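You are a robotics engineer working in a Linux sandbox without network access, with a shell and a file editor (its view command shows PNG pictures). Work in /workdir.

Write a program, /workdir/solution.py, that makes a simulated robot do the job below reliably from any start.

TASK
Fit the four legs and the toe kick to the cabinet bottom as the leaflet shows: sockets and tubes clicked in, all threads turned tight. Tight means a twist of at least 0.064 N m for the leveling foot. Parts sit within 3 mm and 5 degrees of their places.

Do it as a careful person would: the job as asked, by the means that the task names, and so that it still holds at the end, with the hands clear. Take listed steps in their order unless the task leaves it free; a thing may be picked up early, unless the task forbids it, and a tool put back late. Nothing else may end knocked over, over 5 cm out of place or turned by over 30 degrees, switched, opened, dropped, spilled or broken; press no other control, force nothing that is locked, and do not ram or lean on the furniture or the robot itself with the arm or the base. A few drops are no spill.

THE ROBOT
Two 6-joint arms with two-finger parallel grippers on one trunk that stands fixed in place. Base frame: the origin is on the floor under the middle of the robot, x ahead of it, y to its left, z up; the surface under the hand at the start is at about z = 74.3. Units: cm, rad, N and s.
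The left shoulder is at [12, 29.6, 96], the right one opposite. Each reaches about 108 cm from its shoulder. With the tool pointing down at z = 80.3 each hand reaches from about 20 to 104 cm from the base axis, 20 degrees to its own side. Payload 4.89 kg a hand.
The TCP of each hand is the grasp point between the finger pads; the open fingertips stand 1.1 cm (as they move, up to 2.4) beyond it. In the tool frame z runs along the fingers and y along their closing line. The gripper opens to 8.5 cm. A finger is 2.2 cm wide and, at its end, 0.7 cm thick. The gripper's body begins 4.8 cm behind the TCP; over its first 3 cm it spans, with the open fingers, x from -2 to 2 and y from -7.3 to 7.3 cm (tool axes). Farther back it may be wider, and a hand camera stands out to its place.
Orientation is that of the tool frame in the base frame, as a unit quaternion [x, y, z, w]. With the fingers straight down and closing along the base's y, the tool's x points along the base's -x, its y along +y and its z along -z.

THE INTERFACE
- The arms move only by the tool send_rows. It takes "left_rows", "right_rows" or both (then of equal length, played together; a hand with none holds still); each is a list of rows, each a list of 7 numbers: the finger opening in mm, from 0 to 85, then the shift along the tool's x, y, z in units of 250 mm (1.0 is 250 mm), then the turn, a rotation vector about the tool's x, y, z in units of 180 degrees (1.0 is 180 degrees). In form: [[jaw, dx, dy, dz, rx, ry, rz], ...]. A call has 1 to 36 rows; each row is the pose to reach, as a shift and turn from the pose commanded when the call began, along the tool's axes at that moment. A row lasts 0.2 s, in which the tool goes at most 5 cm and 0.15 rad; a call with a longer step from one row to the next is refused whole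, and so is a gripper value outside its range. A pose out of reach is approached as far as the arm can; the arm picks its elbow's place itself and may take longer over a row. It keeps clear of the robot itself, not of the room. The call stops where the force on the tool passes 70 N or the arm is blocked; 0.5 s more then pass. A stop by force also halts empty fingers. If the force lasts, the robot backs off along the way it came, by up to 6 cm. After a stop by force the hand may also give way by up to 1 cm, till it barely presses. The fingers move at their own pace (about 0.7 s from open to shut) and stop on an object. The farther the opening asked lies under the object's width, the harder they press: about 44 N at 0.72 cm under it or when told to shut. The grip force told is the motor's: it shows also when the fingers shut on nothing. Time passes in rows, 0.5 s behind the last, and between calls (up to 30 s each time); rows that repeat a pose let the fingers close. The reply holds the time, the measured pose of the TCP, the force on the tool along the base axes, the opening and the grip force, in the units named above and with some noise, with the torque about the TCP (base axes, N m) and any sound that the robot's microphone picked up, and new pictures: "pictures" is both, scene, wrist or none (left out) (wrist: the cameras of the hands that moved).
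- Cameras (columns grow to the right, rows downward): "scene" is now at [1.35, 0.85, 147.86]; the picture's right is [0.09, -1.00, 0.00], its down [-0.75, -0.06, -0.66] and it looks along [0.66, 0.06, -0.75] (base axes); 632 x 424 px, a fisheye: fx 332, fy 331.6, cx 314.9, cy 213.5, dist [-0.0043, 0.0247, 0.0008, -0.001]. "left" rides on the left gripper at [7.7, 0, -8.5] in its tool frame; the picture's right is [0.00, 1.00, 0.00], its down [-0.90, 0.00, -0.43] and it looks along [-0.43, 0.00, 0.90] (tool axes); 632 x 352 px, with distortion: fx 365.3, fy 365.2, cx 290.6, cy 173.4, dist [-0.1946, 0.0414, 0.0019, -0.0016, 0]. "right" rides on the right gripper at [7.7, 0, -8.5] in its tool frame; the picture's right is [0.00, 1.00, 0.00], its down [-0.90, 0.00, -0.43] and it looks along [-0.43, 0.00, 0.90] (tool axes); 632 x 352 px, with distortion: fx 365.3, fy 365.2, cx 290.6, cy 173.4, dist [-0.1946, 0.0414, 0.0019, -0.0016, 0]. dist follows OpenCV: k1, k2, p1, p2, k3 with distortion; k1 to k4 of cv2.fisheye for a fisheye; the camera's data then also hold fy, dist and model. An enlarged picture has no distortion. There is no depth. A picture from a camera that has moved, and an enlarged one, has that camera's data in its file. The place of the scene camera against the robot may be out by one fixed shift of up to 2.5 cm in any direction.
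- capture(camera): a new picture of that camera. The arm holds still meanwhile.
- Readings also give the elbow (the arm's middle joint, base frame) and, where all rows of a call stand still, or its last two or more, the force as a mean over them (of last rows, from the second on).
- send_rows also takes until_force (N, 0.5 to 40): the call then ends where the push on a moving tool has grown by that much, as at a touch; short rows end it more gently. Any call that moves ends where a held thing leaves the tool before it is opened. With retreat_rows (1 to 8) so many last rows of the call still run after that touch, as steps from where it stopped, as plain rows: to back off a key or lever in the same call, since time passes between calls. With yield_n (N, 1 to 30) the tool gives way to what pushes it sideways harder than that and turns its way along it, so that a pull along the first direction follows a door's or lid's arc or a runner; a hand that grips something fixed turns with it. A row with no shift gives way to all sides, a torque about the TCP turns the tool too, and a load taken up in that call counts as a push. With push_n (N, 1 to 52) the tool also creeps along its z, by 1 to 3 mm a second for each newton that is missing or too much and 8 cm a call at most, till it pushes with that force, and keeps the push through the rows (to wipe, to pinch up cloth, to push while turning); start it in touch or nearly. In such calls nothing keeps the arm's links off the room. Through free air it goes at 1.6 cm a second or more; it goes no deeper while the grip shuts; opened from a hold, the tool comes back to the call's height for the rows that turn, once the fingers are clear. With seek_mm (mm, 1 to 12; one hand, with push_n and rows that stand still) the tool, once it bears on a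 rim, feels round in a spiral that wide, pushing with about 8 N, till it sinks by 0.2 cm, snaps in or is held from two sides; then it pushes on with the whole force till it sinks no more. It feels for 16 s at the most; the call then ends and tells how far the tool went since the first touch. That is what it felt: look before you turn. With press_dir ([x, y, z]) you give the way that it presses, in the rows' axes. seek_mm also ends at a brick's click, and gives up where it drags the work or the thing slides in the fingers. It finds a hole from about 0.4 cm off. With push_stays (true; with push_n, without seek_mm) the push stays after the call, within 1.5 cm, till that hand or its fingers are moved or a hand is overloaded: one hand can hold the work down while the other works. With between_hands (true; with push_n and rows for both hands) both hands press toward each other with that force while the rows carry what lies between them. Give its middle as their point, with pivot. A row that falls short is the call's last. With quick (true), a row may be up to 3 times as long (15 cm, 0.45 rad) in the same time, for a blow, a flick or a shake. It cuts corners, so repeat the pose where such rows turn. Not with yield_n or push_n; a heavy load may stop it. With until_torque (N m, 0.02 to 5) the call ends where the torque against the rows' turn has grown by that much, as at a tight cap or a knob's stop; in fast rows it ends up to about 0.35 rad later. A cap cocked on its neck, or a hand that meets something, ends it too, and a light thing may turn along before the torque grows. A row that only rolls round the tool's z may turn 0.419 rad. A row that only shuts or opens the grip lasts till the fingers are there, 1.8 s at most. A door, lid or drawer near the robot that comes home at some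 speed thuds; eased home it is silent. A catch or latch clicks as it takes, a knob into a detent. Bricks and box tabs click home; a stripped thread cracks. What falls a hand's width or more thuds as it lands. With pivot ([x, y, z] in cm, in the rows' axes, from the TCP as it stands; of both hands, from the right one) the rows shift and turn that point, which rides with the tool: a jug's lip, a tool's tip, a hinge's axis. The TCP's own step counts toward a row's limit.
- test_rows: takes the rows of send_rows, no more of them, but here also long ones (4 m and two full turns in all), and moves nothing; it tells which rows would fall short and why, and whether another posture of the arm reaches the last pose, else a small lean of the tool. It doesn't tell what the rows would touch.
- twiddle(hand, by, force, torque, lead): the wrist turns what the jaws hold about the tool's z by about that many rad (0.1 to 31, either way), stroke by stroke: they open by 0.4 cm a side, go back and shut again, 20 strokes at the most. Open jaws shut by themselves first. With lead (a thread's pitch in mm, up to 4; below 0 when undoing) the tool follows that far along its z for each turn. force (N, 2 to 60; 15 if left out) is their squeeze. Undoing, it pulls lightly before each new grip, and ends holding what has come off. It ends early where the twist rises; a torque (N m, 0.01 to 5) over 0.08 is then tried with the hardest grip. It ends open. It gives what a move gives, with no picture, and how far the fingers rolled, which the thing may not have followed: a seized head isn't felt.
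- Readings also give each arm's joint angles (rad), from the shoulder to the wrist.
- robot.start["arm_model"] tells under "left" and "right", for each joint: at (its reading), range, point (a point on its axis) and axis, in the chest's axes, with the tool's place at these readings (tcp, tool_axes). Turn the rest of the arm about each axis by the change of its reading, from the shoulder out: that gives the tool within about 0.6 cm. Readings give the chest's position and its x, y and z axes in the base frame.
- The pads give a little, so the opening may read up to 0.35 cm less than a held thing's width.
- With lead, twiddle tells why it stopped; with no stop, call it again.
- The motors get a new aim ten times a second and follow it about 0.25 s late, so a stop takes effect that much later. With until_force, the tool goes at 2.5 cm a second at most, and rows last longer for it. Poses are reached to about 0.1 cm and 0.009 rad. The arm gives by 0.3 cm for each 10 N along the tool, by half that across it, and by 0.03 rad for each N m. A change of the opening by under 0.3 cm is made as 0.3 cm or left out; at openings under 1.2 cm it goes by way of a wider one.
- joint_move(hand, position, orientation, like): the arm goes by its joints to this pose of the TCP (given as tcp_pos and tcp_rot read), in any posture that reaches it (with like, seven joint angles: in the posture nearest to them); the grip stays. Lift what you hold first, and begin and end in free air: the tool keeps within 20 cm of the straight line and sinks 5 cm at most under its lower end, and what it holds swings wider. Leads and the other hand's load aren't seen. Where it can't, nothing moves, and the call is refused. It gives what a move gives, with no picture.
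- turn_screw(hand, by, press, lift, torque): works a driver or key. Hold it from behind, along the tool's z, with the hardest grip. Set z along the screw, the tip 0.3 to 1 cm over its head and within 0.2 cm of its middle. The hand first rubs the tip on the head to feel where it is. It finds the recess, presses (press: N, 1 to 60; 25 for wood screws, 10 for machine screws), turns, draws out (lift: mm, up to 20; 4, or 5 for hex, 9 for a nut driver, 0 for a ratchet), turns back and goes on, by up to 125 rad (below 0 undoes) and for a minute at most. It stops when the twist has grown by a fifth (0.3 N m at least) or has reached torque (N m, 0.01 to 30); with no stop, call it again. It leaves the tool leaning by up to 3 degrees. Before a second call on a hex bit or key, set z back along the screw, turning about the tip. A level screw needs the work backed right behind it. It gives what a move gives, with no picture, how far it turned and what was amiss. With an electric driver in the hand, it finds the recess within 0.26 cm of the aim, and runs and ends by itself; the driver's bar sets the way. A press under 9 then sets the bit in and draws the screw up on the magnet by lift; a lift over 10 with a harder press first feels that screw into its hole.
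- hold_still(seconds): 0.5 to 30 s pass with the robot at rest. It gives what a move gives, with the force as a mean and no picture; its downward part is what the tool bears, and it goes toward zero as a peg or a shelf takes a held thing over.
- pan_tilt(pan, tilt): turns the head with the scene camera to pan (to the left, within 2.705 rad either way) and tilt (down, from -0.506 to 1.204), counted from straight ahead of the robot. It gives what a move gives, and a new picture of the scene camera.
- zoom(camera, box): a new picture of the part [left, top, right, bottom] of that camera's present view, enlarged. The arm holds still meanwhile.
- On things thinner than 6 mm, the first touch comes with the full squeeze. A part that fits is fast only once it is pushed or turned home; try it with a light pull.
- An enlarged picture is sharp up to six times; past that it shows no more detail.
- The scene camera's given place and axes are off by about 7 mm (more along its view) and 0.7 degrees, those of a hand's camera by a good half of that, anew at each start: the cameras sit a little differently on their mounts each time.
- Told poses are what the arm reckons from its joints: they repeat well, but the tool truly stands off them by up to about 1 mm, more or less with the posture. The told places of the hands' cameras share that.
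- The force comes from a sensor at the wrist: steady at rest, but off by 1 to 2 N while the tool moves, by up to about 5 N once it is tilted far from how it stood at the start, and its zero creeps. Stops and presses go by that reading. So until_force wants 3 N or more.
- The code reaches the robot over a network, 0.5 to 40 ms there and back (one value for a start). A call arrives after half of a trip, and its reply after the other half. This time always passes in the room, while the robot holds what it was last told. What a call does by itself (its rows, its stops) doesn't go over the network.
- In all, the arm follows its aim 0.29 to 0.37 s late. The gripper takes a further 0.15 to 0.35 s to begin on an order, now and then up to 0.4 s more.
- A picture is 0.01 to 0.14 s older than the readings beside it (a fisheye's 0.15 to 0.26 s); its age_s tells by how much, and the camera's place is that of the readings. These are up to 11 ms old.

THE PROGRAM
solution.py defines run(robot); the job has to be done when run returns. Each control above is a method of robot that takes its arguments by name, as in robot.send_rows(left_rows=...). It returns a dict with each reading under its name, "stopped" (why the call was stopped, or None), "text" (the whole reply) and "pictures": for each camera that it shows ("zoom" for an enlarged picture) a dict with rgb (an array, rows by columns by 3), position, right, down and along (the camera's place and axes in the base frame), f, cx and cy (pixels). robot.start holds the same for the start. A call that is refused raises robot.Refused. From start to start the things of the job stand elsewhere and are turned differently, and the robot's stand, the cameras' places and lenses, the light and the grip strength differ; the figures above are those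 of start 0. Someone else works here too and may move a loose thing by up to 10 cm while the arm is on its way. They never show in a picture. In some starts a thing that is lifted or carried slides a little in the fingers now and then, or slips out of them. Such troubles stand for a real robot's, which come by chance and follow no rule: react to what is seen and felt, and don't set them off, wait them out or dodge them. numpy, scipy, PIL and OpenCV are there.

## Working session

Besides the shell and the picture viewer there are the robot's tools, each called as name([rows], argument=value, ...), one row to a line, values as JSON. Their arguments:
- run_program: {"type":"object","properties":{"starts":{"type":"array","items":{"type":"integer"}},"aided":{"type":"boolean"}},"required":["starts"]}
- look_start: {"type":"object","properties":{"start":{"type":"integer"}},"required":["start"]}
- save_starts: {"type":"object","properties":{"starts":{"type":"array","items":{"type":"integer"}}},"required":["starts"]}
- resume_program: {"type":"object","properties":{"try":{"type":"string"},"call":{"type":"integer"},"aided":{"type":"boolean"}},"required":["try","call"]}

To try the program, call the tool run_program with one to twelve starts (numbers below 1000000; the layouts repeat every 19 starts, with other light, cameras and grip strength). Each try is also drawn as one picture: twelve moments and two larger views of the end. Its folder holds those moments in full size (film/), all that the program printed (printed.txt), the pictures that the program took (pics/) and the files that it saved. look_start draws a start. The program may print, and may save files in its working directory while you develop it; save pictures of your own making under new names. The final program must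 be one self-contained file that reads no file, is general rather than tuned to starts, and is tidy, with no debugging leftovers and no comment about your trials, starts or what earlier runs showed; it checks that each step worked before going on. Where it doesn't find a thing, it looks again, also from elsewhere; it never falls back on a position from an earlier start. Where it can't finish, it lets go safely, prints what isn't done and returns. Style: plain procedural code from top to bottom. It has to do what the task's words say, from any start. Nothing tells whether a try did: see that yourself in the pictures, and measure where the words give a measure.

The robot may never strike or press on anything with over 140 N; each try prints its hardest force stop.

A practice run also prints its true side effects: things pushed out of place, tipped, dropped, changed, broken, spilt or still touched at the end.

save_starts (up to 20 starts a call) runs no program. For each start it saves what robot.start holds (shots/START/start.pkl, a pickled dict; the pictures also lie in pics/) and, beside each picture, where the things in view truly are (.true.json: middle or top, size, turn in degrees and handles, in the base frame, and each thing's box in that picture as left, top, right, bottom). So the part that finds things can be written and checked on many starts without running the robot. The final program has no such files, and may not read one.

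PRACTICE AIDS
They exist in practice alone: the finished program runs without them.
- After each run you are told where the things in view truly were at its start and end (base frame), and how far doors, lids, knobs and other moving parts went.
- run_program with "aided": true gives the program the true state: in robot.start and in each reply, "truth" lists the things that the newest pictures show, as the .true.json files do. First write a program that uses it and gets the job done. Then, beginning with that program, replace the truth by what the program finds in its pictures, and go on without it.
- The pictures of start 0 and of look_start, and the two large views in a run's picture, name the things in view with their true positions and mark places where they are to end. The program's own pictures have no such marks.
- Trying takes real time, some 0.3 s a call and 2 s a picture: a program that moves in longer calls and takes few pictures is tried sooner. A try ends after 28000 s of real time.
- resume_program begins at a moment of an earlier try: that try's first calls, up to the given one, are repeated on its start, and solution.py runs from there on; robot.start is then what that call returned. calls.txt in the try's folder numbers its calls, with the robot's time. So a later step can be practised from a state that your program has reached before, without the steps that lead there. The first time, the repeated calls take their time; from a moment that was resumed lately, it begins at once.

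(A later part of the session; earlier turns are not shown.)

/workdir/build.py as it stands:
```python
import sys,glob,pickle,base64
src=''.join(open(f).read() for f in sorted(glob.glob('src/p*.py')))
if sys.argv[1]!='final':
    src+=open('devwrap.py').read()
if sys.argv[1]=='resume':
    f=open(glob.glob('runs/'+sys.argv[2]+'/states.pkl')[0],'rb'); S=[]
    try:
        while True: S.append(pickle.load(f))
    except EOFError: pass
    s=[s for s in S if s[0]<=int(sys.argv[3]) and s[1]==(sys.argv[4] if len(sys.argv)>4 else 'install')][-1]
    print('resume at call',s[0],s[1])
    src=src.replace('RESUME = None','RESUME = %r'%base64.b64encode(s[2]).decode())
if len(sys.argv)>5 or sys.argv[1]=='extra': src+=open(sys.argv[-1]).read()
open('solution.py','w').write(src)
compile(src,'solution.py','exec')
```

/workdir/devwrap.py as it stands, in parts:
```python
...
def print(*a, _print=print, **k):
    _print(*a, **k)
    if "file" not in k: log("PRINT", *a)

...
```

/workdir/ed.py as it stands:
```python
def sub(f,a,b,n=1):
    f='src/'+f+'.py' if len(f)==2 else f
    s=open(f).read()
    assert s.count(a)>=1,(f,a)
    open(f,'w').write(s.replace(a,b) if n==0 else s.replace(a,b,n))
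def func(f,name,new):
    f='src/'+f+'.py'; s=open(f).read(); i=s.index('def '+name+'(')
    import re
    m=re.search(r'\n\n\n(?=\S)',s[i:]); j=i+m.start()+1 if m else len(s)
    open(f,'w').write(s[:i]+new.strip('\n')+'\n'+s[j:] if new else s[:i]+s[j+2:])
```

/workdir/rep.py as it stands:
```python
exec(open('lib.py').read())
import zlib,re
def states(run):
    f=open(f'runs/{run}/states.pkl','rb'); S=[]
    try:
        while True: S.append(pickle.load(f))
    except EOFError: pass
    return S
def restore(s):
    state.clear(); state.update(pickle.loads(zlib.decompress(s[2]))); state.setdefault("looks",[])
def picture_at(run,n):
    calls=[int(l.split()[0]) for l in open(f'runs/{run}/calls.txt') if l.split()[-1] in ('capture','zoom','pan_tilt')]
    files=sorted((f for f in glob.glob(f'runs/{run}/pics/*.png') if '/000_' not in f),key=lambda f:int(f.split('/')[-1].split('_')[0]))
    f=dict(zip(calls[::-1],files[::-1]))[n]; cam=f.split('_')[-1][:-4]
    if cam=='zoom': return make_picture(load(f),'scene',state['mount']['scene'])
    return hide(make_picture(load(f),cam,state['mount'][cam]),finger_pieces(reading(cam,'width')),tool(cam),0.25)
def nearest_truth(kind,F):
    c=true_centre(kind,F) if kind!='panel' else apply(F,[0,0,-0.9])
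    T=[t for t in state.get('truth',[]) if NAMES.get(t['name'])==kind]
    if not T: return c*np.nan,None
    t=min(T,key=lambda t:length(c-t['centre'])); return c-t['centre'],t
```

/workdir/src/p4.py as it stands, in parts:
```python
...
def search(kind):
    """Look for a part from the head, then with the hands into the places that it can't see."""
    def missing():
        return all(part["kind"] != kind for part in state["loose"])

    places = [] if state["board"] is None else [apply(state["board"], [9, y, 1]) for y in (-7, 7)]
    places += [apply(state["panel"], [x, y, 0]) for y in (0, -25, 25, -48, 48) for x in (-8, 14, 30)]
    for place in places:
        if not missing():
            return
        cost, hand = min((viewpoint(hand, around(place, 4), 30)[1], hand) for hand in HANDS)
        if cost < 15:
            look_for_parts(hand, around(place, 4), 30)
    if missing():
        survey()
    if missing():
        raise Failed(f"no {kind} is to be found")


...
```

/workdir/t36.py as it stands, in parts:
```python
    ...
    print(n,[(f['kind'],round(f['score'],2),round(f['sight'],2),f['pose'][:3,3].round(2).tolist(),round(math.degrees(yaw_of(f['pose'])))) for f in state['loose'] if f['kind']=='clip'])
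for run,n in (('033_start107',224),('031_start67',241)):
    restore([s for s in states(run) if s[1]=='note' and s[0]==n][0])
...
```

View /workdir/tmp/a.png

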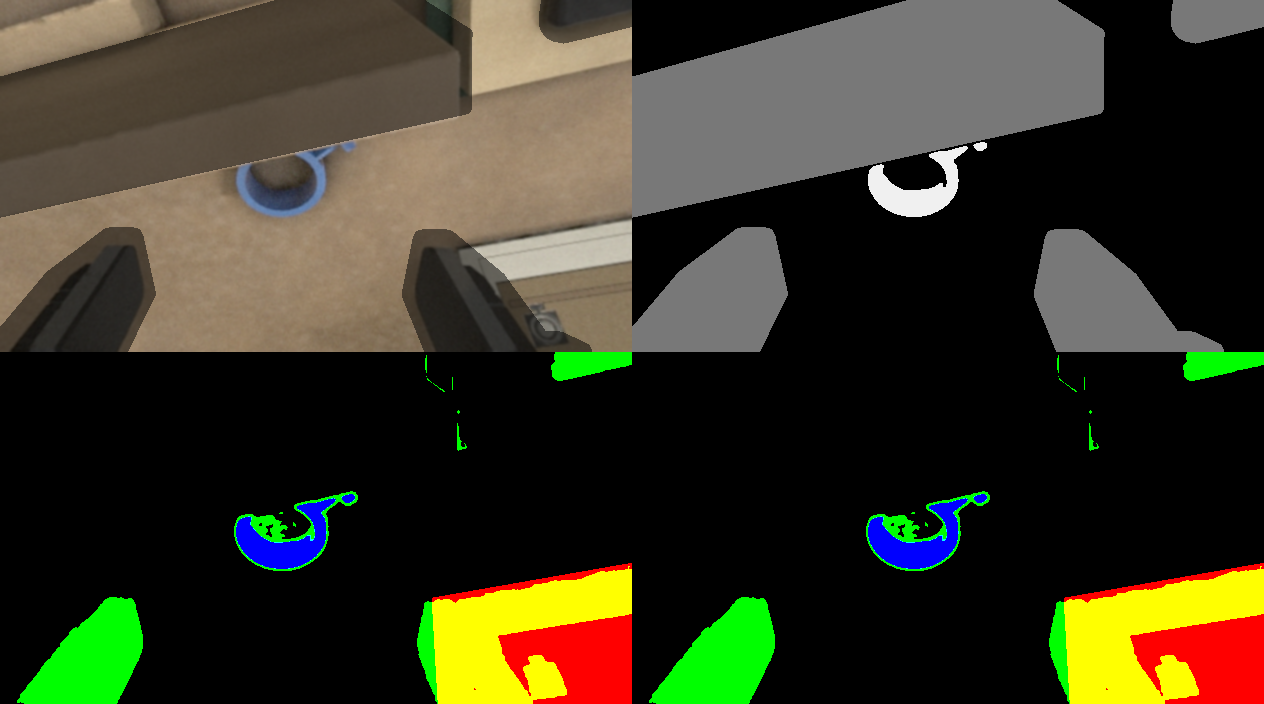

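```bash
cd /workdir && sed -i "s/(('033_start107',224),/(('033_start107',222),/" t36.py && python3 t36.py | tail -n +7
```

```text
[ 87.72 -12.25  96.7 ] [ 0.11 -0.11 -0.99] 1.9 0.0 [ 0.15  0.09 -0.12 -0.93] 0.1s
[ 87.72 -32.88  96.7 ] [ 0.11  0.11 -0.99] 1.9 0.0 [-0.01  0.11  0.11  0.79] 0.1s
[100.7  -21.85  93.98] [ 0.29  0.08 -0.96] 2.0 0.0 [ 0.04  0.29  0.06 -2.93] 0.1s
[102.83 -25.33  93.36] [ 0.13 -0.07 -0.99] 2.6 0.0 [ 0.09  0.12 -0.09  2.53] 0.1s
[ 84.67 -22.57 103.15] [ 0.  0. -1.] 2.6 0.0 [ 0.07  0.   -0.   -0.07] 0.1s
search left -7 [89.57 -0.63 90.92] [ 0.18 -0.66 -0.73] 4.0 0.0
search right -7 [ 87.78 -50.28 100.37] [ 0.11  0.11 -0.99] 0.3 0.0
search left 7 [85.23  0.64 98.66] [ 0.22 -0.38 -0.9 ] 2.2 0.0
search right 7 [ 87.77 -36.28 100.37] [ 0.11  0.11 -0.99] 0.3 0.0
[ 88.72 -28.14  98.51] [ 0. -0. -1.] 1.8 0.0 [-0.06  0.   -0.   -0.73] 0.1s
[101.99 -34.63  93.23] [ 0.14  0.04 -0.99] 1.9 0.0 [-0.1   0.14  0.05 -2.78] 0.1s
[ 88.72 -43.99  98.51] [ 0.  0. -1.] 1.9 0.0 [-0.11  0.    0.    0.9 ] 0.1s
[102.2  -39.27  96.1 ] [ 0.13 -0.07 -0.99] 2.4 0.0 [-0.07  0.13 -0.07  2.69] 0.1s
[ 92.08 -53.1   94.15] [ 0.08  0.29 -0.96] 2.6 0.0 [-0.25  0.    0.3   1.56] 0.1s
search left -7 [80.25 -9.62 90.79] [ 0.34 -0.59 -0.73] 9.3 0.5
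search right -7 [ 87.89 -31.56 100.24] [ 0.11 -0.11 -0.99] 0.3 0.0
search left 7 [90.89  3.79 88.96] [ 0.18 -0.66 -0.73] 5.2 0.16666666666666666
search right 7 [ 87.9  -41.37 100.24] [ 0.11  0.11 -0.99] 2.3 0.16666666666666666
```

View /workdir/tmp/a.png

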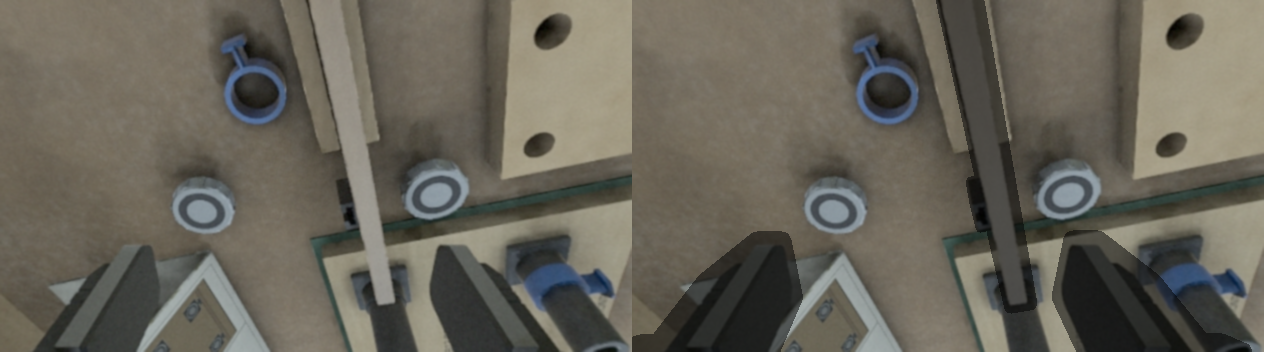

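```bash
cd /workdir && python3 - <<'E'
from ed import *
sub('p4','[9, y, 1]) for y in (-7, 7)]','[7, y, 1]) for y in (-7, 7)]')
E
sed -i 's/\[9,y,1\]/[7,y,1]/' t36.py && python3 t36.py | grep search; python3 build.py dev
```

```text
search left -7 [87.57 -0.63 90.92] [ 0.18 -0.66 -0.73] 7.7 0.3333333333333333
search right -7 [ 89.27 -52.96 100.37] [ 0.07  0.13 -0.99] 0.4 0.0
search left 7 [ 91.32 -18.02 104.16] [ 0.48 -0.48 -0.73] 2.6 0.0
search right 7 [ 89.26 -38.96 100.37] [ 0.07  0.13 -0.99] 0.4 0.0
search left -7 [ 79.62 -11.99  96.46] [ 0.28 -0.49 -0.83] 11.2 0.6666666666666666
search right -7 [ 89.37 -28.89 100.24] [ 0.07 -0.13 -0.99] 0.4 0.0
search left 7 [ 91.22 -18.06 102.36] [ 0.39 -0.68 -0.62] 5.5 0.16666666666666666
search right 7 [ 89.38 -44.04 100.24] [ 0.07  0.13 -0.99] 0.4 0.0
```

run_program(starts=[124,125,126,143,145,164,115,120,122,112,113,114], aided=true)

```text
start 124: the program ran to its end; ended at 1581 s after 518 calls; force stops 0; side effects: none; picture: runs/034_start124/film.png
truly, at the start (base frame, cm): toe kick clip middle [78.8, -48.2, 75.2], turned 89.0 degrees; toe kick board middle [91.4, -36.5, 79.5], turned -90.0 degrees; leg socket middle [72.0, 21.9, 75.8], turned 11.0 degrees; leg tube middle [79.8, 23.5, 75.7], turned 77.0 degrees; leveling foot middle [69.8, -42.8, 75.7], turned 88.0 degrees; leg socket middle [75.3, 39.8, 75.8], turned 172.0 degrees; leg tube middle [84.2, 39.9, 75.7], turned -72.0 degrees; leg socket middle [63.5, 8.2, 75.8], turned 88.0 degrees; leg tube middle [81.1, 14.2, 75.7], turned -13.0 degrees; leveling foot middle [85.2, -25.1, 75.7], turned 19.0 degrees; leg socket middle [93.6, 17.4, 75.8], turned -55.0 degrees; leg tube middle [100.7, 21.4, 75.7], turned 70.0 degrees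; leveling foot middle [72.7, -56.2, 75.7], turned 54.0 degrees; cabinet bottom panel middle [81.5, -4.0, 75.2], turned -90.0 degrees
truly, at the end (base frame, cm): toe kick clip middle [75.4, 5.8, 79.9], turned -91.0 degrees; toe kick clip middle [75.3, -13.8, 79.9], turned -90.0 degrees; toe kick board middle [72.1, -4.0, 81.1], turned -90.0 degrees; leg socket middle [90.7, 5.8, 77.0], turned 0.0 degrees; leg tube middle [90.7, -13.8, 81.2], turned 150.0 degrees; leveling foot middle [76.3, -13.8, 85.3], turned -51.0 degrees; leg socket middle [76.3, -13.8, 77.0], turned 90.0 degrees; leg tube middle [76.3, 5.8, 81.2], turned 58.0 degrees; leveling foot middle [76.3, 5.8, 85.3], turned -32.0 degrees; leg socket middle [90.7, -13.8, 77.0], turned 90.0 degrees; leg tube middle [90.7, 5.8, 81.2], turned -165.0 degrees; leveling foot middle [90.7, 5.8, 85.3], turned -124.0 degrees; leg socket middle [76.3, 5.8, 77.0], turned -90.0 degrees; leg tube middle [76.3, -13.8, 81.2], turned 134.0 degrees; leveling foot middle [90.7, -13.8, 85.3], turned -77.0 degrees
Trouble: the fingers missed the tube
The legs and the toe kick are fitted.
END calls 518 time 1581.0 cpu 310 fitted 14

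start 125: the program ran to its end; ended at 1259 s after 414 calls; force stops 0; side effects: none; picture: runs/034_start125/film.png
truly, at the start (base frame, cm): toe kick clip middle [84.6, -23.6, 75.2], turned -143.0 degrees; toe kick clip middle [65.7, -28.3, 75.2], turned -80.0 degrees; toe kick board middle [76.4, -21.5, 79.5], turned -90.0 degrees; leg socket middle [79.4, 35.8, 75.8], turned 85.0 degrees; leg tube middle [56.6, 34.2, 75.7], turned 115.0 degrees; leveling foot middle [55.6, -30.1, 75.7], turned -112.0 degrees; leg socket middle [56.7, 44.9, 75.8], turned 132.0 degrees; leg tube middle [85.2, 13.8, 75.7], turned -123.0 degrees; leveling foot middle [70.2, -11.4, 75.7], turned 179.0 degrees; leg socket middle [63.4, 57.3, 75.8], turned -165.0 degrees; leg tube middle [86.1, 51.4, 75.7], turned 29.0 degrees; leveling foot middle [69.2, -38.3, 75.7], turned 162.0 degrees; leg socket middle [78.7, 60.8, 75.8], turned 92.0 degrees; leg tube middle [72.6, 48.9, 75.7], turned 86.0 degrees; leveling foot middle [58.0, -40.9, 75.7], turned 34.0 degrees; cabinet bottom panel middle [66.5, 11.0, 75.2], turned -90.0 degrees
truly, at the end (base frame, cm): toe kick clip middle [59.7, 20.3, 79.9], turned -90.0 degrees; toe kick clip middle [59.8, 0.8, 79.9], turned -90.0 degrees; toe kick board middle [56.5, 10.5, 81.1], turned -90.0 degrees; leg socket middle [60.7, 0.7, 77.0], turned 90.0 degrees; leg tube middle [60.6, 20.3, 81.2], turned 171.0 degrees; leveling foot middle [60.6, 20.3, 85.3], turned 123.0 degrees; leg socket middle [75.1, 0.8, 77.0], turned 90.0 degrees; leg tube middle [75.1, 0.8, 81.2], turned 139.0 degrees; leveling foot middle [75.0, 20.4, 85.3], turned 21.0 degrees; leg socket middle [75.0, 20.4, 77.0], turned -180.0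 degrees; leg tube middle [60.7, 0.7, 81.2], turned 153.0 degrees; leveling foot middle [60.7, 0.7, 85.3], turned 28.0 degrees; leg socket middle [60.6, 20.3, 77.0], turned 90.0 degrees; leg tube middle [75.0, 20.4, 81.2], turned 177.0 degrees; leveling foot middle [75.1, 0.8, 85.3], turned -95.0 degrees
The legs and the toe kick are fitted.
END calls 414 time 1259.4 cpu 35 fitted 14

start 126: the program ran to its end; ended at 1354 s after 453 calls; force stops 0; side effects: none; picture: runs/034_start126/film.png
truly, at the start (base frame, cm): toe kick clip middle [75.6, -41.2, 75.2], turned 96.0 degrees; toe kick clip middle [97.7, -21.8, 75.2], turned -155.0 degrees; toe kick board middle [91.4, -31.5, 79.5], turned -90.0 degrees; leg socket middle [79.8, 48.8, 75.8], turned -58.0 degrees; leg tube middle [85.3, 25.5, 75.7], turned -32.0 degrees; leveling foot middle [61.5, -13.3, 75.7], turned -126.0 degrees; leg socket middle [65.9, 29.2, 75.8], turned 21.0 degrees; leg tube middle [75.7, 34.5, 75.7], turned -21.0 degrees; leveling foot middle [64.7, -28.9, 75.7], turned -32.0 degrees; leg socket middle [75.0, 22.8, 75.8], turned 92.0 degrees; leg tube middle [100.9, 16.3, 75.7], turned 112.0 degrees; leveling foot middle [81.9, -21.4, 75.7], turned -84.0 degrees; leg socket middle [98.5, 34.3, 75.8], turned 168.0 degrees; leg tube middle [87.2, 37.7, 75.7], turned 53.0 degrees; leveling foot middle [82.2, -51.8, 75.7], turned 175.0 degrees; cabinet bottom panel middle [81.5, 1.0, 75.2], turned -90.0 degrees
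truly, at the end (base frame, cm): toe kick clip middle [75.2, -8.7, 79.9], turned -90.0 degrees; toe kick clip middle [75.2, 10.9, 79.9], turned -90.0 degrees; toe kick board middle [72.0, 1.2, 81.1], turned -90.0 degrees; leg socket middle [90.4, 10.9, 77.0], turned -90.0 degrees; leg tube middle [90.4, 10.9, 81.2], turned 169.0 degrees; leveling foot middle [90.4, 10.9, 85.3], turned 92.0 degrees; leg socket middle [76.0, 10.9, 77.0], turned 0.0 degrees; leg tube middle [90.4, -8.7, 81.2], turned 154.0 degrees; leveling foot middle [76.0, -8.7, 85.3], turned 177.0 degrees; leg socket middle [90.4, -8.7, 77.0], turned 90.0 degrees; leg tube middle [76.0, 10.9, 81.2], turned 169.0 degrees; leveling foot middle [76.0, 10.9, 85.3], turned 82.0 degrees; leg socket middle [76.0, -8.7, 77.0], turned 180.0 degrees; leg tube middle [76.0, -8.7, 81.2], turned -165.0 degrees; leveling foot middle [90.4, -8.7, 85.3], turned 40.0 degrees
Trouble: the fingers missed the tube
The legs and the toe kick are fitted.
END calls 453 time 1354.3 cpu 48 fitted 14

start 143: the program ran to its end; ended at 1483 s after 497 calls; force stops 0; side effects: none; picture: runs/034_start143/film.png
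truly, at the start (base frame, cm): toe kick clip middle [78.8, -48.2, 75.2], turned 89.0 degrees; toe kick board middle [91.4, -36.5, 79.5], turned -90.0 degrees; leg socket middle [72.0, 21.9, 75.8], turned 11.0 degrees; leg tube middle [79.8, 23.5, 75.7], turned 77.0 degrees; leveling foot middle [69.8, -42.8, 75.7], turned 88.0 degrees; leg socket middle [75.3, 39.8, 75.8], turned 172.0 degrees; leg tube middle [84.2, 39.9, 75.7], turned -72.0 degrees; leveling foot middle [103.6, -28.4, 75.7], turned 159.0 degrees; leg socket middle [63.5, 8.2, 75.8], turned 88.0 degrees; leg tube middle [81.1, 14.2, 75.7], turned -13.0 degrees; leveling foot middle [85.2, -25.1, 75.7], turned 19.0 degrees; leg socket middle [93.6, 17.4, 75.8], turned -55.0 degrees; leg tube middle [100.7, 21.4, 75.7], turned 70.0 degrees; leveling foot middle [72.7, -56.2, 75.7], turned 54.0 degrees; cabinet bottom panel middle [81.5, -4.0, 75.2], turned -90.0 degrees
truly, at the end (base frame, cm): toe kick clip middle [75.4, -14.0, 79.9], turned -88.0 degrees; toe kick board middle [72.0, -4.2, 81.1], turned -90.0 degrees; leg socket middle [90.5, 5.7, 77.0], turned 0.0 degrees; leg tube middle [90.6, -13.9, 81.2], turned 149.0 degrees; leveling foot middle [76.2, -14.0, 85.3], turned -59.0 degrees; leg socket middle [76.2, -14.0, 77.0], turned 91.0 degrees; leg tube middle [76.1, 5.6, 81.2], turned -160.0 degrees; leveling foot middle [76.1, 5.6, 85.3], turned -29.0 degrees; leg socket middle [90.6, -13.9, 77.0], turned 91.0 degrees; leg tube middle [90.5, 5.7, 81.2], turned -159.0 degrees; leveling foot middle [90.5, 5.7, 85.3], turned -126.0 degrees; leg socket middle [76.1, 5.6, 77.0], turned -89.0 degrees; leg tube middle [76.2, -14.0, 81.2], turned 120.0 degrees; leveling foot middle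 [90.6, -13.9, 85.3], turned -87.0 degrees
The legs and the toe kick are fitted.
END calls 497 time 1483.4 cpu 290 fitted 14

start 145: the program ran to its end; ended at 1419 s after 496 calls; force stops 0; side effects: none; picture: runs/034_start145/film.png
truly, at the start (base frame, cm): toe kick clip middle [75.6, -41.2, 75.2], turned 96.0 degrees; toe kick clip middle [97.7, -21.8, 75.2], turned -155.0 degrees; toe kick board middle [91.4, -31.5, 79.5], turned -90.0 degrees; leg socket middle [79.8, 48.8, 75.8], turned -58.0 degrees; leg tube middle [85.3, 25.5, 75.7], turned -32.0 degrees; leveling foot middle [61.5, -13.3, 75.7], turned -126.0 degrees; leg socket middle [65.9, 29.2, 75.8], turned 21.0 degrees; leg tube middle [75.7, 34.5, 75.7], turned -21.0 degrees; leveling foot middle [64.7, -28.9, 75.7], turned -32.0 degrees; leg socket middle [75.0, 22.8, 75.8], turned 92.0 degrees; leg tube middle [100.9, 16.3, 75.7], turned 112.0 degrees; leveling foot middle [81.9, -21.4, 75.7], turned -84.0 degrees; leg socket middle [98.5, 34.3, 75.8], turned 168.0 degrees; leg tube middle [87.2, 37.7, 75.7], turned 53.0 degrees; leveling foot middle [82.2, -51.8, 75.7], turned 175.0 degrees; cabinet bottom panel middle [81.5, 1.0, 75.2], turned -90.0 degrees
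truly, at the end (base frame, cm): toe kick clip middle [75.6, -8.6, 79.9], turned -90.0 degrees; toe kick clip middle [75.6, 11.0, 79.9], turned -89.0 degrees; toe kick board middle [72.3, 1.1, 81.1], turned -90.0 degrees; leg socket middle [90.8, 11.1, 77.0], turned -90.0 degrees; leg tube middle [90.8, 11.1, 81.2], turned 164.0 degrees; leveling foot middle [90.9, -8.5, 85.3], turned 65.0 degrees; leg socket middle [76.4, 11.0, 77.0], turned 1.0 degrees; leg tube middle [76.5, -8.6, 81.2], turned 154.0 degrees; leveling foot middle [90.8, 11.1, 85.3], turned 154.0 degrees; leg socket middle [90.9, -8.5, 77.0], turned 90.0 degrees; leg tube middle [76.4, 11.0, 81.2], turned 176.0 degrees; leveling foot middle [76.4, 11.0, 85.3], turned 83.0 degrees; leg socket middle [76.5, -8.6, 77.0], turned -179.0 degrees; leg tube middle [90.9, -8.5, 81.2], turned 162.0 degrees; leveling foot middle [76.5, -8.6, 85.3], turned 35.0 degrees
Trouble: the tube slipped from the grip
The legs and the toe kick are fitted.
END calls 496 time 1419.1 cpu 48 fitted 14

start 164: the program ran to its end; ended at 1307 s after 453 calls; force stops 0; side effects: none; picture: runs/034_start164/film.png
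truly, at the start (base frame, cm): toe kick clip middle [75.6, -41.2, 75.2], turned 96.0 degrees; toe kick clip middle [97.7, -21.8, 75.2], turned -155.0 degrees; toe kick board middle [91.4, -31.5, 79.5], turned -90.0 degrees; leg socket middle [79.8, 48.8, 75.8], turned -58.0 degrees; leg tube middle [85.3, 25.5, 75.7], turned -32.0 degrees; leveling foot middle [61.5, -13.3, 75.7], turned -126.0 degrees; leg socket middle [65.9, 29.2, 75.8], turned 21.0 degrees; leg tube middle [75.7, 34.5, 75.7], turned -21.0 degrees; leveling foot middle [64.7, -28.9, 75.7], turned -32.0 degrees; leg socket middle [75.0, 22.8, 75.8], turned 92.0 degrees; leg tube middle [100.9, 16.3, 75.7], turned 112.0 degrees; leveling foot middle [81.9, -21.4, 75.7], turned -84.0 degrees; leg socket middle [98.5, 34.3, 75.8], turned 168.0 degrees; leg tube middle [87.2, 37.7, 75.7], turned 53.0 degrees; leveling foot middle [82.2, -51.8, 75.7], turned 175.0 degrees; cabinet bottom panel middle [81.5, 1.0, 75.2], turned -90.0 degrees
truly, at the end (base frame, cm): toe kick clip middle [75.3, -8.8, 79.9], turned -90.0 degrees; toe kick clip middle [75.4, 10.7, 79.9], turned -92.0 degrees; toe kick board middle [72.1, 1.0, 81.1], turned -90.0 degrees; leg socket middle [90.7, 10.6, 77.0], turned -90.0 degrees; leg tube middle [90.7, 10.6, 81.2], turned 166.0 degrees; leveling foot middle [90.5, -9.0, 85.3], turned 62.0 degrees; leg socket middle [76.3, 10.7, 77.0], turned 0.0 degrees; leg tube middle [76.1, -8.9, 81.2], turned 144.0 degrees; leveling foot middle [90.7, 10.6, 85.3], turned 147.0 degrees; leg socket middle [90.5, -9.0, 77.0], turned 89.0 degrees; leg tube middle [76.3, 10.7, 81.2], turned -143.0 degrees; leveling foot middle [76.3, 10.7, 85.3], turned 86.0 degrees; leg socket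 middle [76.1, -8.9, 77.0], turned 179.0 degrees; leg tube middle [90.5, -9.0, 81.2], turned 163.0 degrees; leveling foot middle [76.1, -8.9, 85.3], turned 33.0 degrees
The legs and the toe kick are fitted.
END calls 453 time 1306.9 cpu 43 fitted 14

start 115: the program ran to its end; ended at 1200 s after 411 calls; force stops 0; side effects: none; picture: runs/034_start115/film.png
truly, at the start (base frame, cm): toe kick clip middle [60.3, -34.5, 75.2], turned 168.0 degrees; toe kick clip middle [74.0, -38.9, 75.2], turned -94.0 degrees; toe kick board middle [81.4, -21.5, 79.5], turned -90.0 degrees; leg socket middle [67.0, 34.5, 75.8], turned 85.0 degrees; leg tube middle [51.8, 22.3, 75.7], turned 145.0 degrees; leveling foot middle [52.9, -3.2, 75.7], turned 10.0 degrees; leg socket middle [55.9, 48.2, 75.8], turned 15.0 degrees; leg tube middle [78.7, 44.4, 75.7], turned -78.0 degrees; leveling foot middle [56.2, -25.6, 75.7], turned -8.0 degrees; leg socket middle [64.3, 46.9, 75.8], turned 82.0 degrees; leg tube middle [65.5, 62.5, 75.7], turned -177.0 degrees; leveling foot middle [90.7, -16.3, 75.7], turned 30.0 degrees; leg socket middle [78.4, 57.1, 75.8], turned -162.0 degrees; leg tube middle [93.7, 47.8, 75.7], turned -165.0 degrees; leveling foot middle [75.0, -11.6, 75.7], turned -1.0 degrees; cabinet bottom panel middle [71.5, 11.0, 75.2], turned -90.0 degrees
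truly, at the end (base frame, cm): toe kick clip middle [65.3, 20.7, 79.9], turned -90.0 degrees; toe kick clip middle [65.5, 1.1, 79.9], turned -90.0 degrees; toe kick board middle [62.1, 10.8, 81.1], turned -90.0 degrees; leg socket middle [80.6, 20.8, 77.0], turned 91.0 degrees; leg tube middle [80.6, 20.8, 81.2], turned -152.0 degrees; leveling foot middle [80.7, 1.2, 85.3], turned -148.0 degrees; leg socket middle [66.3, 1.1, 77.0], turned 0.0 degrees; leg tube middle [80.7, 1.2, 81.2], turned 156.0 degrees; leveling foot middle [66.3, 1.1, 85.3], turned -146.0 degrees; leg socket middle [66.2, 20.7, 77.0], turned 90.0 degrees; leg tube middle [66.3, 1.1, 81.2], turned 146.0 degrees; leveling foot middle [66.2, 20.7, 85.3], turned -110.0 degrees; leg socket middle [80.7, 1.2, 77.0], turned -180.0 degrees; leg tube middle [66.2, 20.7, 81.2], turned -163.0 degrees; leveling foot middle [80.6, 20.8, 85.3], turned -151.0 degrees
The legs and the toe kick are fitted.
END calls 411 time 1199.8 cpu 31 fitted 14

start 120: the program ran to its end; ended at 1193 s after 405 calls; force stops 0; side effects: none; picture: runs/034_start120/film.png
truly, at the start (base frame, cm): toe kick clip middle [69.8, -39.9, 75.2], turned -42.0 degrees; toe kick board middle [86.4, -31.5, 79.5], turned -90.0 degrees; leg socket middle [76.8, 49.5, 75.8], turned 151.0 degrees; leg tube middle [85.7, 40.3, 75.7], turned -66.0 degrees; leveling foot middle [60.0, -23.1, 75.7], turned 100.0 degrees; leg socket middle [108.6, 25.2, 75.8], turned -156.0 degrees; leg tube middle [95.7, 24.7, 75.7], turned 34.0 degrees; leveling foot middle [78.6, -21.2, 75.7], turned 27.0 degrees; leg socket middle [68.2, 22.2, 75.8], turned -166.0 degrees; leg tube middle [84.1, 29.4, 75.7], turned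 56.0 degrees; leg socket middle [74.4, 35.8, 75.8], turned 49.0 degrees; leg tube middle [63.0, 41.3, 75.7], turned 75.0 degrees; leveling foot middle [78.9, -32.4, 75.7], turned -168.0 degrees; cabinet bottom panel middle [76.5, 1.0, 75.2], turned -90.0 degrees
truly, at the end (base frame, cm): toe kick clip middle [70.3, -8.9, 79.9], turned -89.0 degrees; toe kick clip middle [70.4, 10.8, 79.9], turned -91.0 degrees; toe kick board middle [67.0, 1.0, 81.1], turned -90.0 degrees; leg socket middle [71.1, -8.8, 77.0], turned 90.0 degrees; leg tube middle [71.2, 10.8, 81.2], turned 176.0 degrees; leveling foot middle [85.6, 10.7, 85.3], turned -52.0 degrees; leg socket middle [71.2, 10.8, 77.0], turned -179.0 degrees; leg tube middle [85.6, 10.7, 81.2], turned 170.0 degrees; leveling foot middle [71.2, 10.8, 85.3], turned -117.0 degrees; leg socket middle [85.5, -8.9, 77.0], turned 179.0 degrees; leg tube middle [71.1, -8.8, 81.2], turned 147.0 degrees; leveling foot middle [71.1, -8.8, 85.3], turned -99.0 degrees; leg socket middle [85.6, 10.7, 77.0], turned 1.0 degrees; leg tube middle [85.5, -8.9, 81.2], turned 156.0 degrees; leveling foot middle [85.5, -8.9, 85.3], turned 41.0 degrees
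The legs and the toe kick are fitted.
END calls 405 time 1192.7 cpu 32 fitted 14

start 122: the program ran to its end; ended at 1166 s after 397 calls; force stops 0; side effects: none; picture: runs/034_start122/film.png
truly, at the start (base frame, cm): toe kick clip middle [86.4, -36.9, 75.2], turned 109.0 degrees; toe kick clip middle [76.0, -36.3, 75.2], turned 177.0 degrees; toe kick board middle [86.4, -16.5, 79.5], turned -90.0 degrees; leg socket middle [83.4, 63.9, 75.8], turned -149.0 degrees; leg tube middle [95.7, 19.7, 75.7], turned 62.0 degrees; leveling foot middle [64.4, -7.4, 76.7], turned -90.0 degrees; leg socket middle [68.3, 49.8, 75.8], turned 76.0 degrees; leg tube middle [59.1, 31.8, 75.7], turned 60.0 degrees; leveling foot middle [66.2, -20.2, 75.7], turned 27.0 degrees; leg socket middle [68.8, 37.8, 75.8], turned 24.0 degrees; leg tube middle [78.9, 47.8, 75.7], turned -40.0 degrees; leveling foot middle [80.3, -5.7, 75.7], turned -29.0 degrees; leg socket middle [95.1, 45.1, 75.8], turned -50.0 degrees; leg tube middle [85.1, 39.8, 75.7], turned 40.0 degrees; leveling foot middle [95.1, -6.8, 75.7], turned 125.0 degrees; cabinet bottom panel middle [76.5, 16.0, 75.2], turned -90.0 degrees
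truly, at the end (base frame, cm): toe kick clip middle [70.5, 25.9, 79.9], turned -90.0 degrees; toe kick clip middle [70.4, 6.2, 79.9], turned -90.0 degrees; toe kick board middle [67.1, 16.0, 81.1], turned -90.0 degrees; leg socket middle [85.7, 6.3, 77.0], turned -180.0 degrees; leg tube middle [85.7, 6.3, 81.2], turned 154.0 degrees; leveling foot middle [85.7, 25.9, 85.3], turned 118.0 degrees; leg socket middle [85.7, 25.9, 77.0], turned 90.0 degrees; leg tube middle [71.3, 6.2, 81.2], turned 165.0 degrees; leveling foot middle [71.3, 6.2, 85.3], turned -101.0 degrees; leg socket middle [71.3, 25.8, 77.0], turned 0.0 degrees; leg tube middle [85.7, 25.9, 81.2], turned 174.0 degrees; leveling foot middle [85.7, 6.3, 85.3], turned 165.0 degrees; leg socket middle [71.3, 6.2, 77.0], turned -90.0 degrees; leg tube middle [71.3, 25.8, 81.2], turned -177.0 degrees; leveling foot middle [71.3, 25.8, 85.3], turned -94.0 degrees
The legs and the toe kick are fitted.
END calls 397 time 1166.4 cpu 32 fitted 14

start 112: the program ran to its end; ended at 1205 s after 417 calls; force stops 0; side effects: none; picture: runs/034_start112/film.png
truly, at the start (base frame, cm): toe kick clip middle [72.6, -45.2, 75.2], turned -132.0 degrees; toe kick clip middle [92.7, -34.0, 75.2], turned 160.0 degrees; toe kick board middle [81.4, -31.5, 79.5], turned -90.0 degrees; leg socket middle [72.7, 33.6, 75.8], turned -78.0 degrees; leg tube middle [69.6, 47.6, 75.7], turned -92.0 degrees; leveling foot middle [61.0, -34.9, 75.7], turned 77.0 degrees; leg socket middle [57.5, 25.1, 75.8], turned 31.0 degrees; leg tube middle [87.0, 25.2, 75.7], turned 51.0 degrees; leveling foot middle [52.1, -33.0, 75.7], turned 69.0 degrees; leg socket middle [60.4, 43.7, 75.8], turned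 -79.0 degrees; leg tube middle [77.7, 43.7, 75.7], turned -129.0 degrees; leveling foot middle [60.9, -46.3, 75.7], turned -1.0 degrees; leg socket middle [71.5, 22.7, 75.8], turned -73.0 degrees; leg tube middle [94.4, 37.6, 75.7], turned 54.0 degrees; leveling foot middle [88.5, -22.2, 75.7], turned -35.0 degrees; cabinet bottom panel middle [71.5, 1.0, 75.2], turned -90.0 degrees
truly, at the end (base frame, cm): toe kick clip middle [65.4, -8.9, 79.9], turned -90.0 degrees; toe kick clip middle [65.5, 10.7, 79.9], turned -90.0 degrees; toe kick board middle [62.1, 0.9, 81.1], turned -90.0 degrees; leg socket middle [66.3, -8.9, 77.0], turned -90.0 degrees; leg tube middle [66.3, -8.9, 81.2], turned -154.0 degrees; leveling foot middle [66.4, 10.7, 85.3], turned -13.0 degrees; leg socket middle [80.7, -9.0, 77.0], turned 0.0 degrees; leg tube middle [80.7, -9.0, 81.2], turned 156.0 degrees; leveling foot middle [80.8, 10.6, 85.3], turned -62.0 degrees; leg socket middle [66.4, 10.7, 77.0], turned -90.0 degrees; leg tube middle [66.4, 10.7, 81.2], turned 152.0 degrees; leveling foot middle [80.7, -9.0, 85.3], turned -136.0 degrees; leg socket middle [80.8, 10.6, 77.0], turned -90.0 degrees; leg tube middle [80.8, 10.6, 81.2], turned 168.0 degrees; leveling foot middle [66.3, -8.9, 85.3], turned 95.0 degrees
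The legs and the toe kick are fitted.
END calls 417 time 1205.0 cpu 31 fitted 14

start 113: the program ran to its end; ended at 1223 s after 417 calls; force stops 0; side effects: none; picture: runs/034_start113/film.png
truly, at the start (base frame, cm): toe kick clip middle [50.4, -40.8, 75.2], turned 19.0 degrees; toe kick clip middle [69.7, -32.4, 75.2], turned 12.0 degrees; toe kick board middle [76.4, -21.5, 79.5], turned -90.0 degrees; leg socket middle [67.5, 32.5, 75.8], turned -154.0 degrees; leg tube middle [79.8, 35.1, 75.7], turned -15.0 degrees; leveling foot middle [59.3, -8.1, 75.7], turned 74.0 degrees; leg socket middle [67.6, 45.2, 75.8], turned 3.0 degrees; leg tube middle [47.2, 41.2, 75.7], turned 123.0 degrees; leveling foot middle [54.4, -20.6, 76.7], turned -90.0 degrees; leg socket middle [86.9, 59.0, 75.8], turned 148.0 degrees; leg tube middle [57.6, 41.7, 75.7], turned 135.0 degrees; leveling foot middle [69.7, -24.5, 75.7], turned -11.0 degrees; leg socket middle [56.6, 55.5, 75.8], turned -1.0 degrees; leg tube middle [90.3, 45.4, 75.7], turned 8.0 degrees; cabinet bottom panel middle [66.5, 11.0, 75.2], turned -90.0 degrees
truly, at the end (base frame, cm): toe kick clip middle [60.2, 1.0, 79.9], turned -88.0 degrees; toe kick clip middle [59.9, 20.5, 79.9], turned -88.0 degrees; toe kick board middle [56.8, 10.6, 81.1], turned -89.0 degrees; leg socket middle [60.8, 20.6, 77.0], turned -179.0 degrees; leg tube middle [61.1, 1.0, 81.2], turned 153.0 degrees; leveling foot middle [75.2, 20.8, 85.3], turned -151.0 degrees; leg socket middle [75.5, 1.2, 77.0], turned 1.0 degrees; leg tube middle [75.2, 20.8, 81.2], turned 169.0 degrees; leveling foot middle [61.1, 1.0, 85.3], turned 122.0 degrees; leg socket middle [75.2, 20.8, 77.0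], turned 91.0 degrees; leg tube middle [75.5, 1.2, 81.2], turned 164.0 degrees; leveling foot middle [75.5, 1.2, 85.3], turned -169.0 degrees; leg socket middle [61.1, 1.0, 77.0], turned -89.0 degrees; leg tube middle [60.8, 20.6, 81.2], turned -138.0 degrees; leveling foot middle [60.8, 20.6, 85.3], turned 170.0 degrees
The legs and the toe kick are fitted.
END calls 417 time 1222.6 cpu 52 fitted 14

start 114: the program ran to its end; ended at 1234 s after 427 calls; force stops 0; side effects: none; picture: runs/034_start114/film.png
truly, at the start (base frame, cm): toe kick clip middle [56.7, -41.0, 75.2], turned 98.0 degrees; toe kick clip middle [93.8, -28.0, 75.2], turned -83.0 degrees; toe kick board middle [81.4, -31.5, 79.5], turned -90.0 degrees; leg socket middle [53.0, 26.5, 75.8], turned 173.0 degrees; leg tube middle [87.4, 52.4, 75.7], turned 60.0 degrees; leveling foot middle [52.0, -19.3, 75.7], turned -60.0 degrees; leg socket middle [63.6, 42.7, 75.8], turned 107.0 degrees; leg tube middle [62.2, 25.8, 75.7], turned 54.0 degrees; leveling foot middle [68.9, -47.4, 75.7], turned -60.0 degrees; leg socket middle [72.1, 27.9, 75.8], turned -110.0 degrees; leg tube middle [84.8, 29.0, 75.7], turned 165.0 degrees; leveling foot middle [67.6, -22.4, 76.7], turned -90.0 degrees; leg socket middle [74.6, 42.2, 75.8], turned -69.0 degrees; leg tube middle [89.1, 38.1, 75.7], turned 80.0 degrees; leveling foot middle [72.9, -31.9, 75.7], turned -35.0 degrees; cabinet bottom panel middle [71.5, 1.0, 75.2], turned -90.0 degrees
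truly, at the end (base frame, cm): toe kick clip middle [65.4, -8.9, 79.9], turned -88.0 degrees; toe kick clip middle [65.3, 10.7, 79.9], turned -88.0 degrees; toe kick board middle [62.1, 0.8, 81.1], turned -90.0 degrees; leg socket middle [80.7, -8.9, 77.0], turned 90.0 degrees; leg tube middle [66.3, -8.9, 81.2], turned 148.0 degrees; leveling foot middle [80.6, 10.7, 85.3], turned 157.0 degrees; leg socket middle [80.6, 10.7, 77.0], turned 90.0 degrees; leg tube middle [80.6, 10.7, 81.2], turned 167.0 degrees; leveling foot middle [80.7, -8.9, 85.3], turned 156.0 degrees; leg socket middle [66.2, 10.7, 77.0], turned -90.0 degrees; leg tube middle [66.2, 10.7, 81.2], turned -136.0 degrees; leveling foot middle [66.2, 10.7, 85.3], turned 120.0 degrees; leg socket middle [66.3, -8.9, 77.0], turned -90.0 degrees; leg tube middle [80.7, -8.9, 81.2], turned 154.0 degrees; leveling foot middle [66.3, -8.9, 85.3], turned 177.0 degrees
The legs and the toe kick are fitted.
END calls 427 time 1234.2 cpu 66 fitted 14
```

```bash
cd /workdir && grep -n "clip\|board" runs/034_start143/dev.txt | cut -c1-210 | tail -32; python3 - <<'E'
import glob,re
for d in sorted(glob.glob('runs/034*/calls.txt')):
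    L=[l.split()[-1] for l in open(d)]
    best=cur=0; gap=0; at=0
    for i,c in enumerate(L[36:],36):
        if c=='capture':
            cur=cur+1 if gap<=2 else 1; gap=0
            if cur>best: best,at=cur,i
        else: gap+=1
    print(d,best,at,len(L))
E
```

```text
4:[35 t62]   saw scene clip 0.94 s1.00 [ 78.7  -48.11  75.12] err[-0.1   0.09 -0.08] tilt0/0 yaw-179.5/89.0
26:[35 t62] prepared: table 73.97 holder True board True walls [([113.0, 39.0], 85), ([107.0, 0.0], 82), ([108.0, 0.0], 89), ([110.0, 0.0], 107)]
147:[217 t456] ======== install clip (-5.2, -9.8) cpu 23
148:[217 t456] plan ('clip', (-5.2, -9.8)) right 0.7  [ 77.9  -48.12  75.12] None grasp tilt 0.00
149:[220 t464]   saw right clip 0.86 s1.00 [ 78.82 -48.13  75.12] err[ 0.02  0.07 -0.08] tilt0/0 yaw179.5/89.0
151:[220 t464] plan ('clip', (-5.2, -9.8)) right 0.7  [ 78.02 -48.12  75.12] right grasp tilt 0.00
154:[226 t478] held clip share 1.00 moved [0.   0.06 0.04] [-0.   0.   0.6] [ 70.94 -11.16  94.65] err[0.04 0.04 0.05] tilt0/0 yaw0.6/-90.0
162:[234 t509] ======== install clip (-5.2, 9.8) cpu 24
163:[236 t514]   saw right clip 0.73 s1.00 [ 96.75 -36.73  75.12] err[ 0.05  0.17 -0.08] tilt0/0 yaw96.4/6.0
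165:[236 t514] plan ('clip', (-5.2, 9.8)) right 4.3  [ 96.67 -35.94  75.12] right grasp tilt 0.00
168:[244 t540] held clip share 1.00 moved [-0.04  0.01  0.11] [-0.  0. -1.] [71.05  8.47 94.63] err[0.05 0.07 0.03] tilt0/0 yaw-1.0/-91.0
276:[477 t1438] ======== board
278:[479 t1442] clip angle 0.028 [ 75.54 -13.95  79.81] err[ 0.24  0.05 -0.09] tilt0/0 yaw1.8/-88.0
280:[481 t1445] clip angle -0.034 [75.39  5.7  79.81] err[ 0.09  0.1  -0.09] tilt0/0 yaw-1.7/-92.0
283:[490 t1468] board seen [ 0.   -0.08 -0.06] 0.002 gap 0.11 [69.61 -4.28 88.06] err[-0.49  0.02 -0.14] tilt0/0 yaw0.5/-90.0
288:[497 t1483] board seen [ 0.    0.01 -0.12] -0.003 gap 0.16 [71.5  -4.13 80.93] err[-0.5   0.07 -0.17] tilt0/0 yaw0.3/-90.0
runs/034_start112/calls.txt 3 399 417
runs/034_start113/calls.txt 3 398 417
runs/034_start114/calls.txt 2 314 427
runs/034_start115/calls.txt 3 394 411
runs/034_start120/calls.txt 3 387 405
runs/034_start122/calls.txt 3 378 397
runs/034_start124/calls.txt 3 500 518
runs/034_start125/calls.txt 3 388 414
runs/034_start126/calls.txt 3 435 453
runs/034_start143/calls.txt 3 482 497
runs/034_start145/calls.txt 3 478 496
runs/034_start164/calls.txt 3 435 453
```

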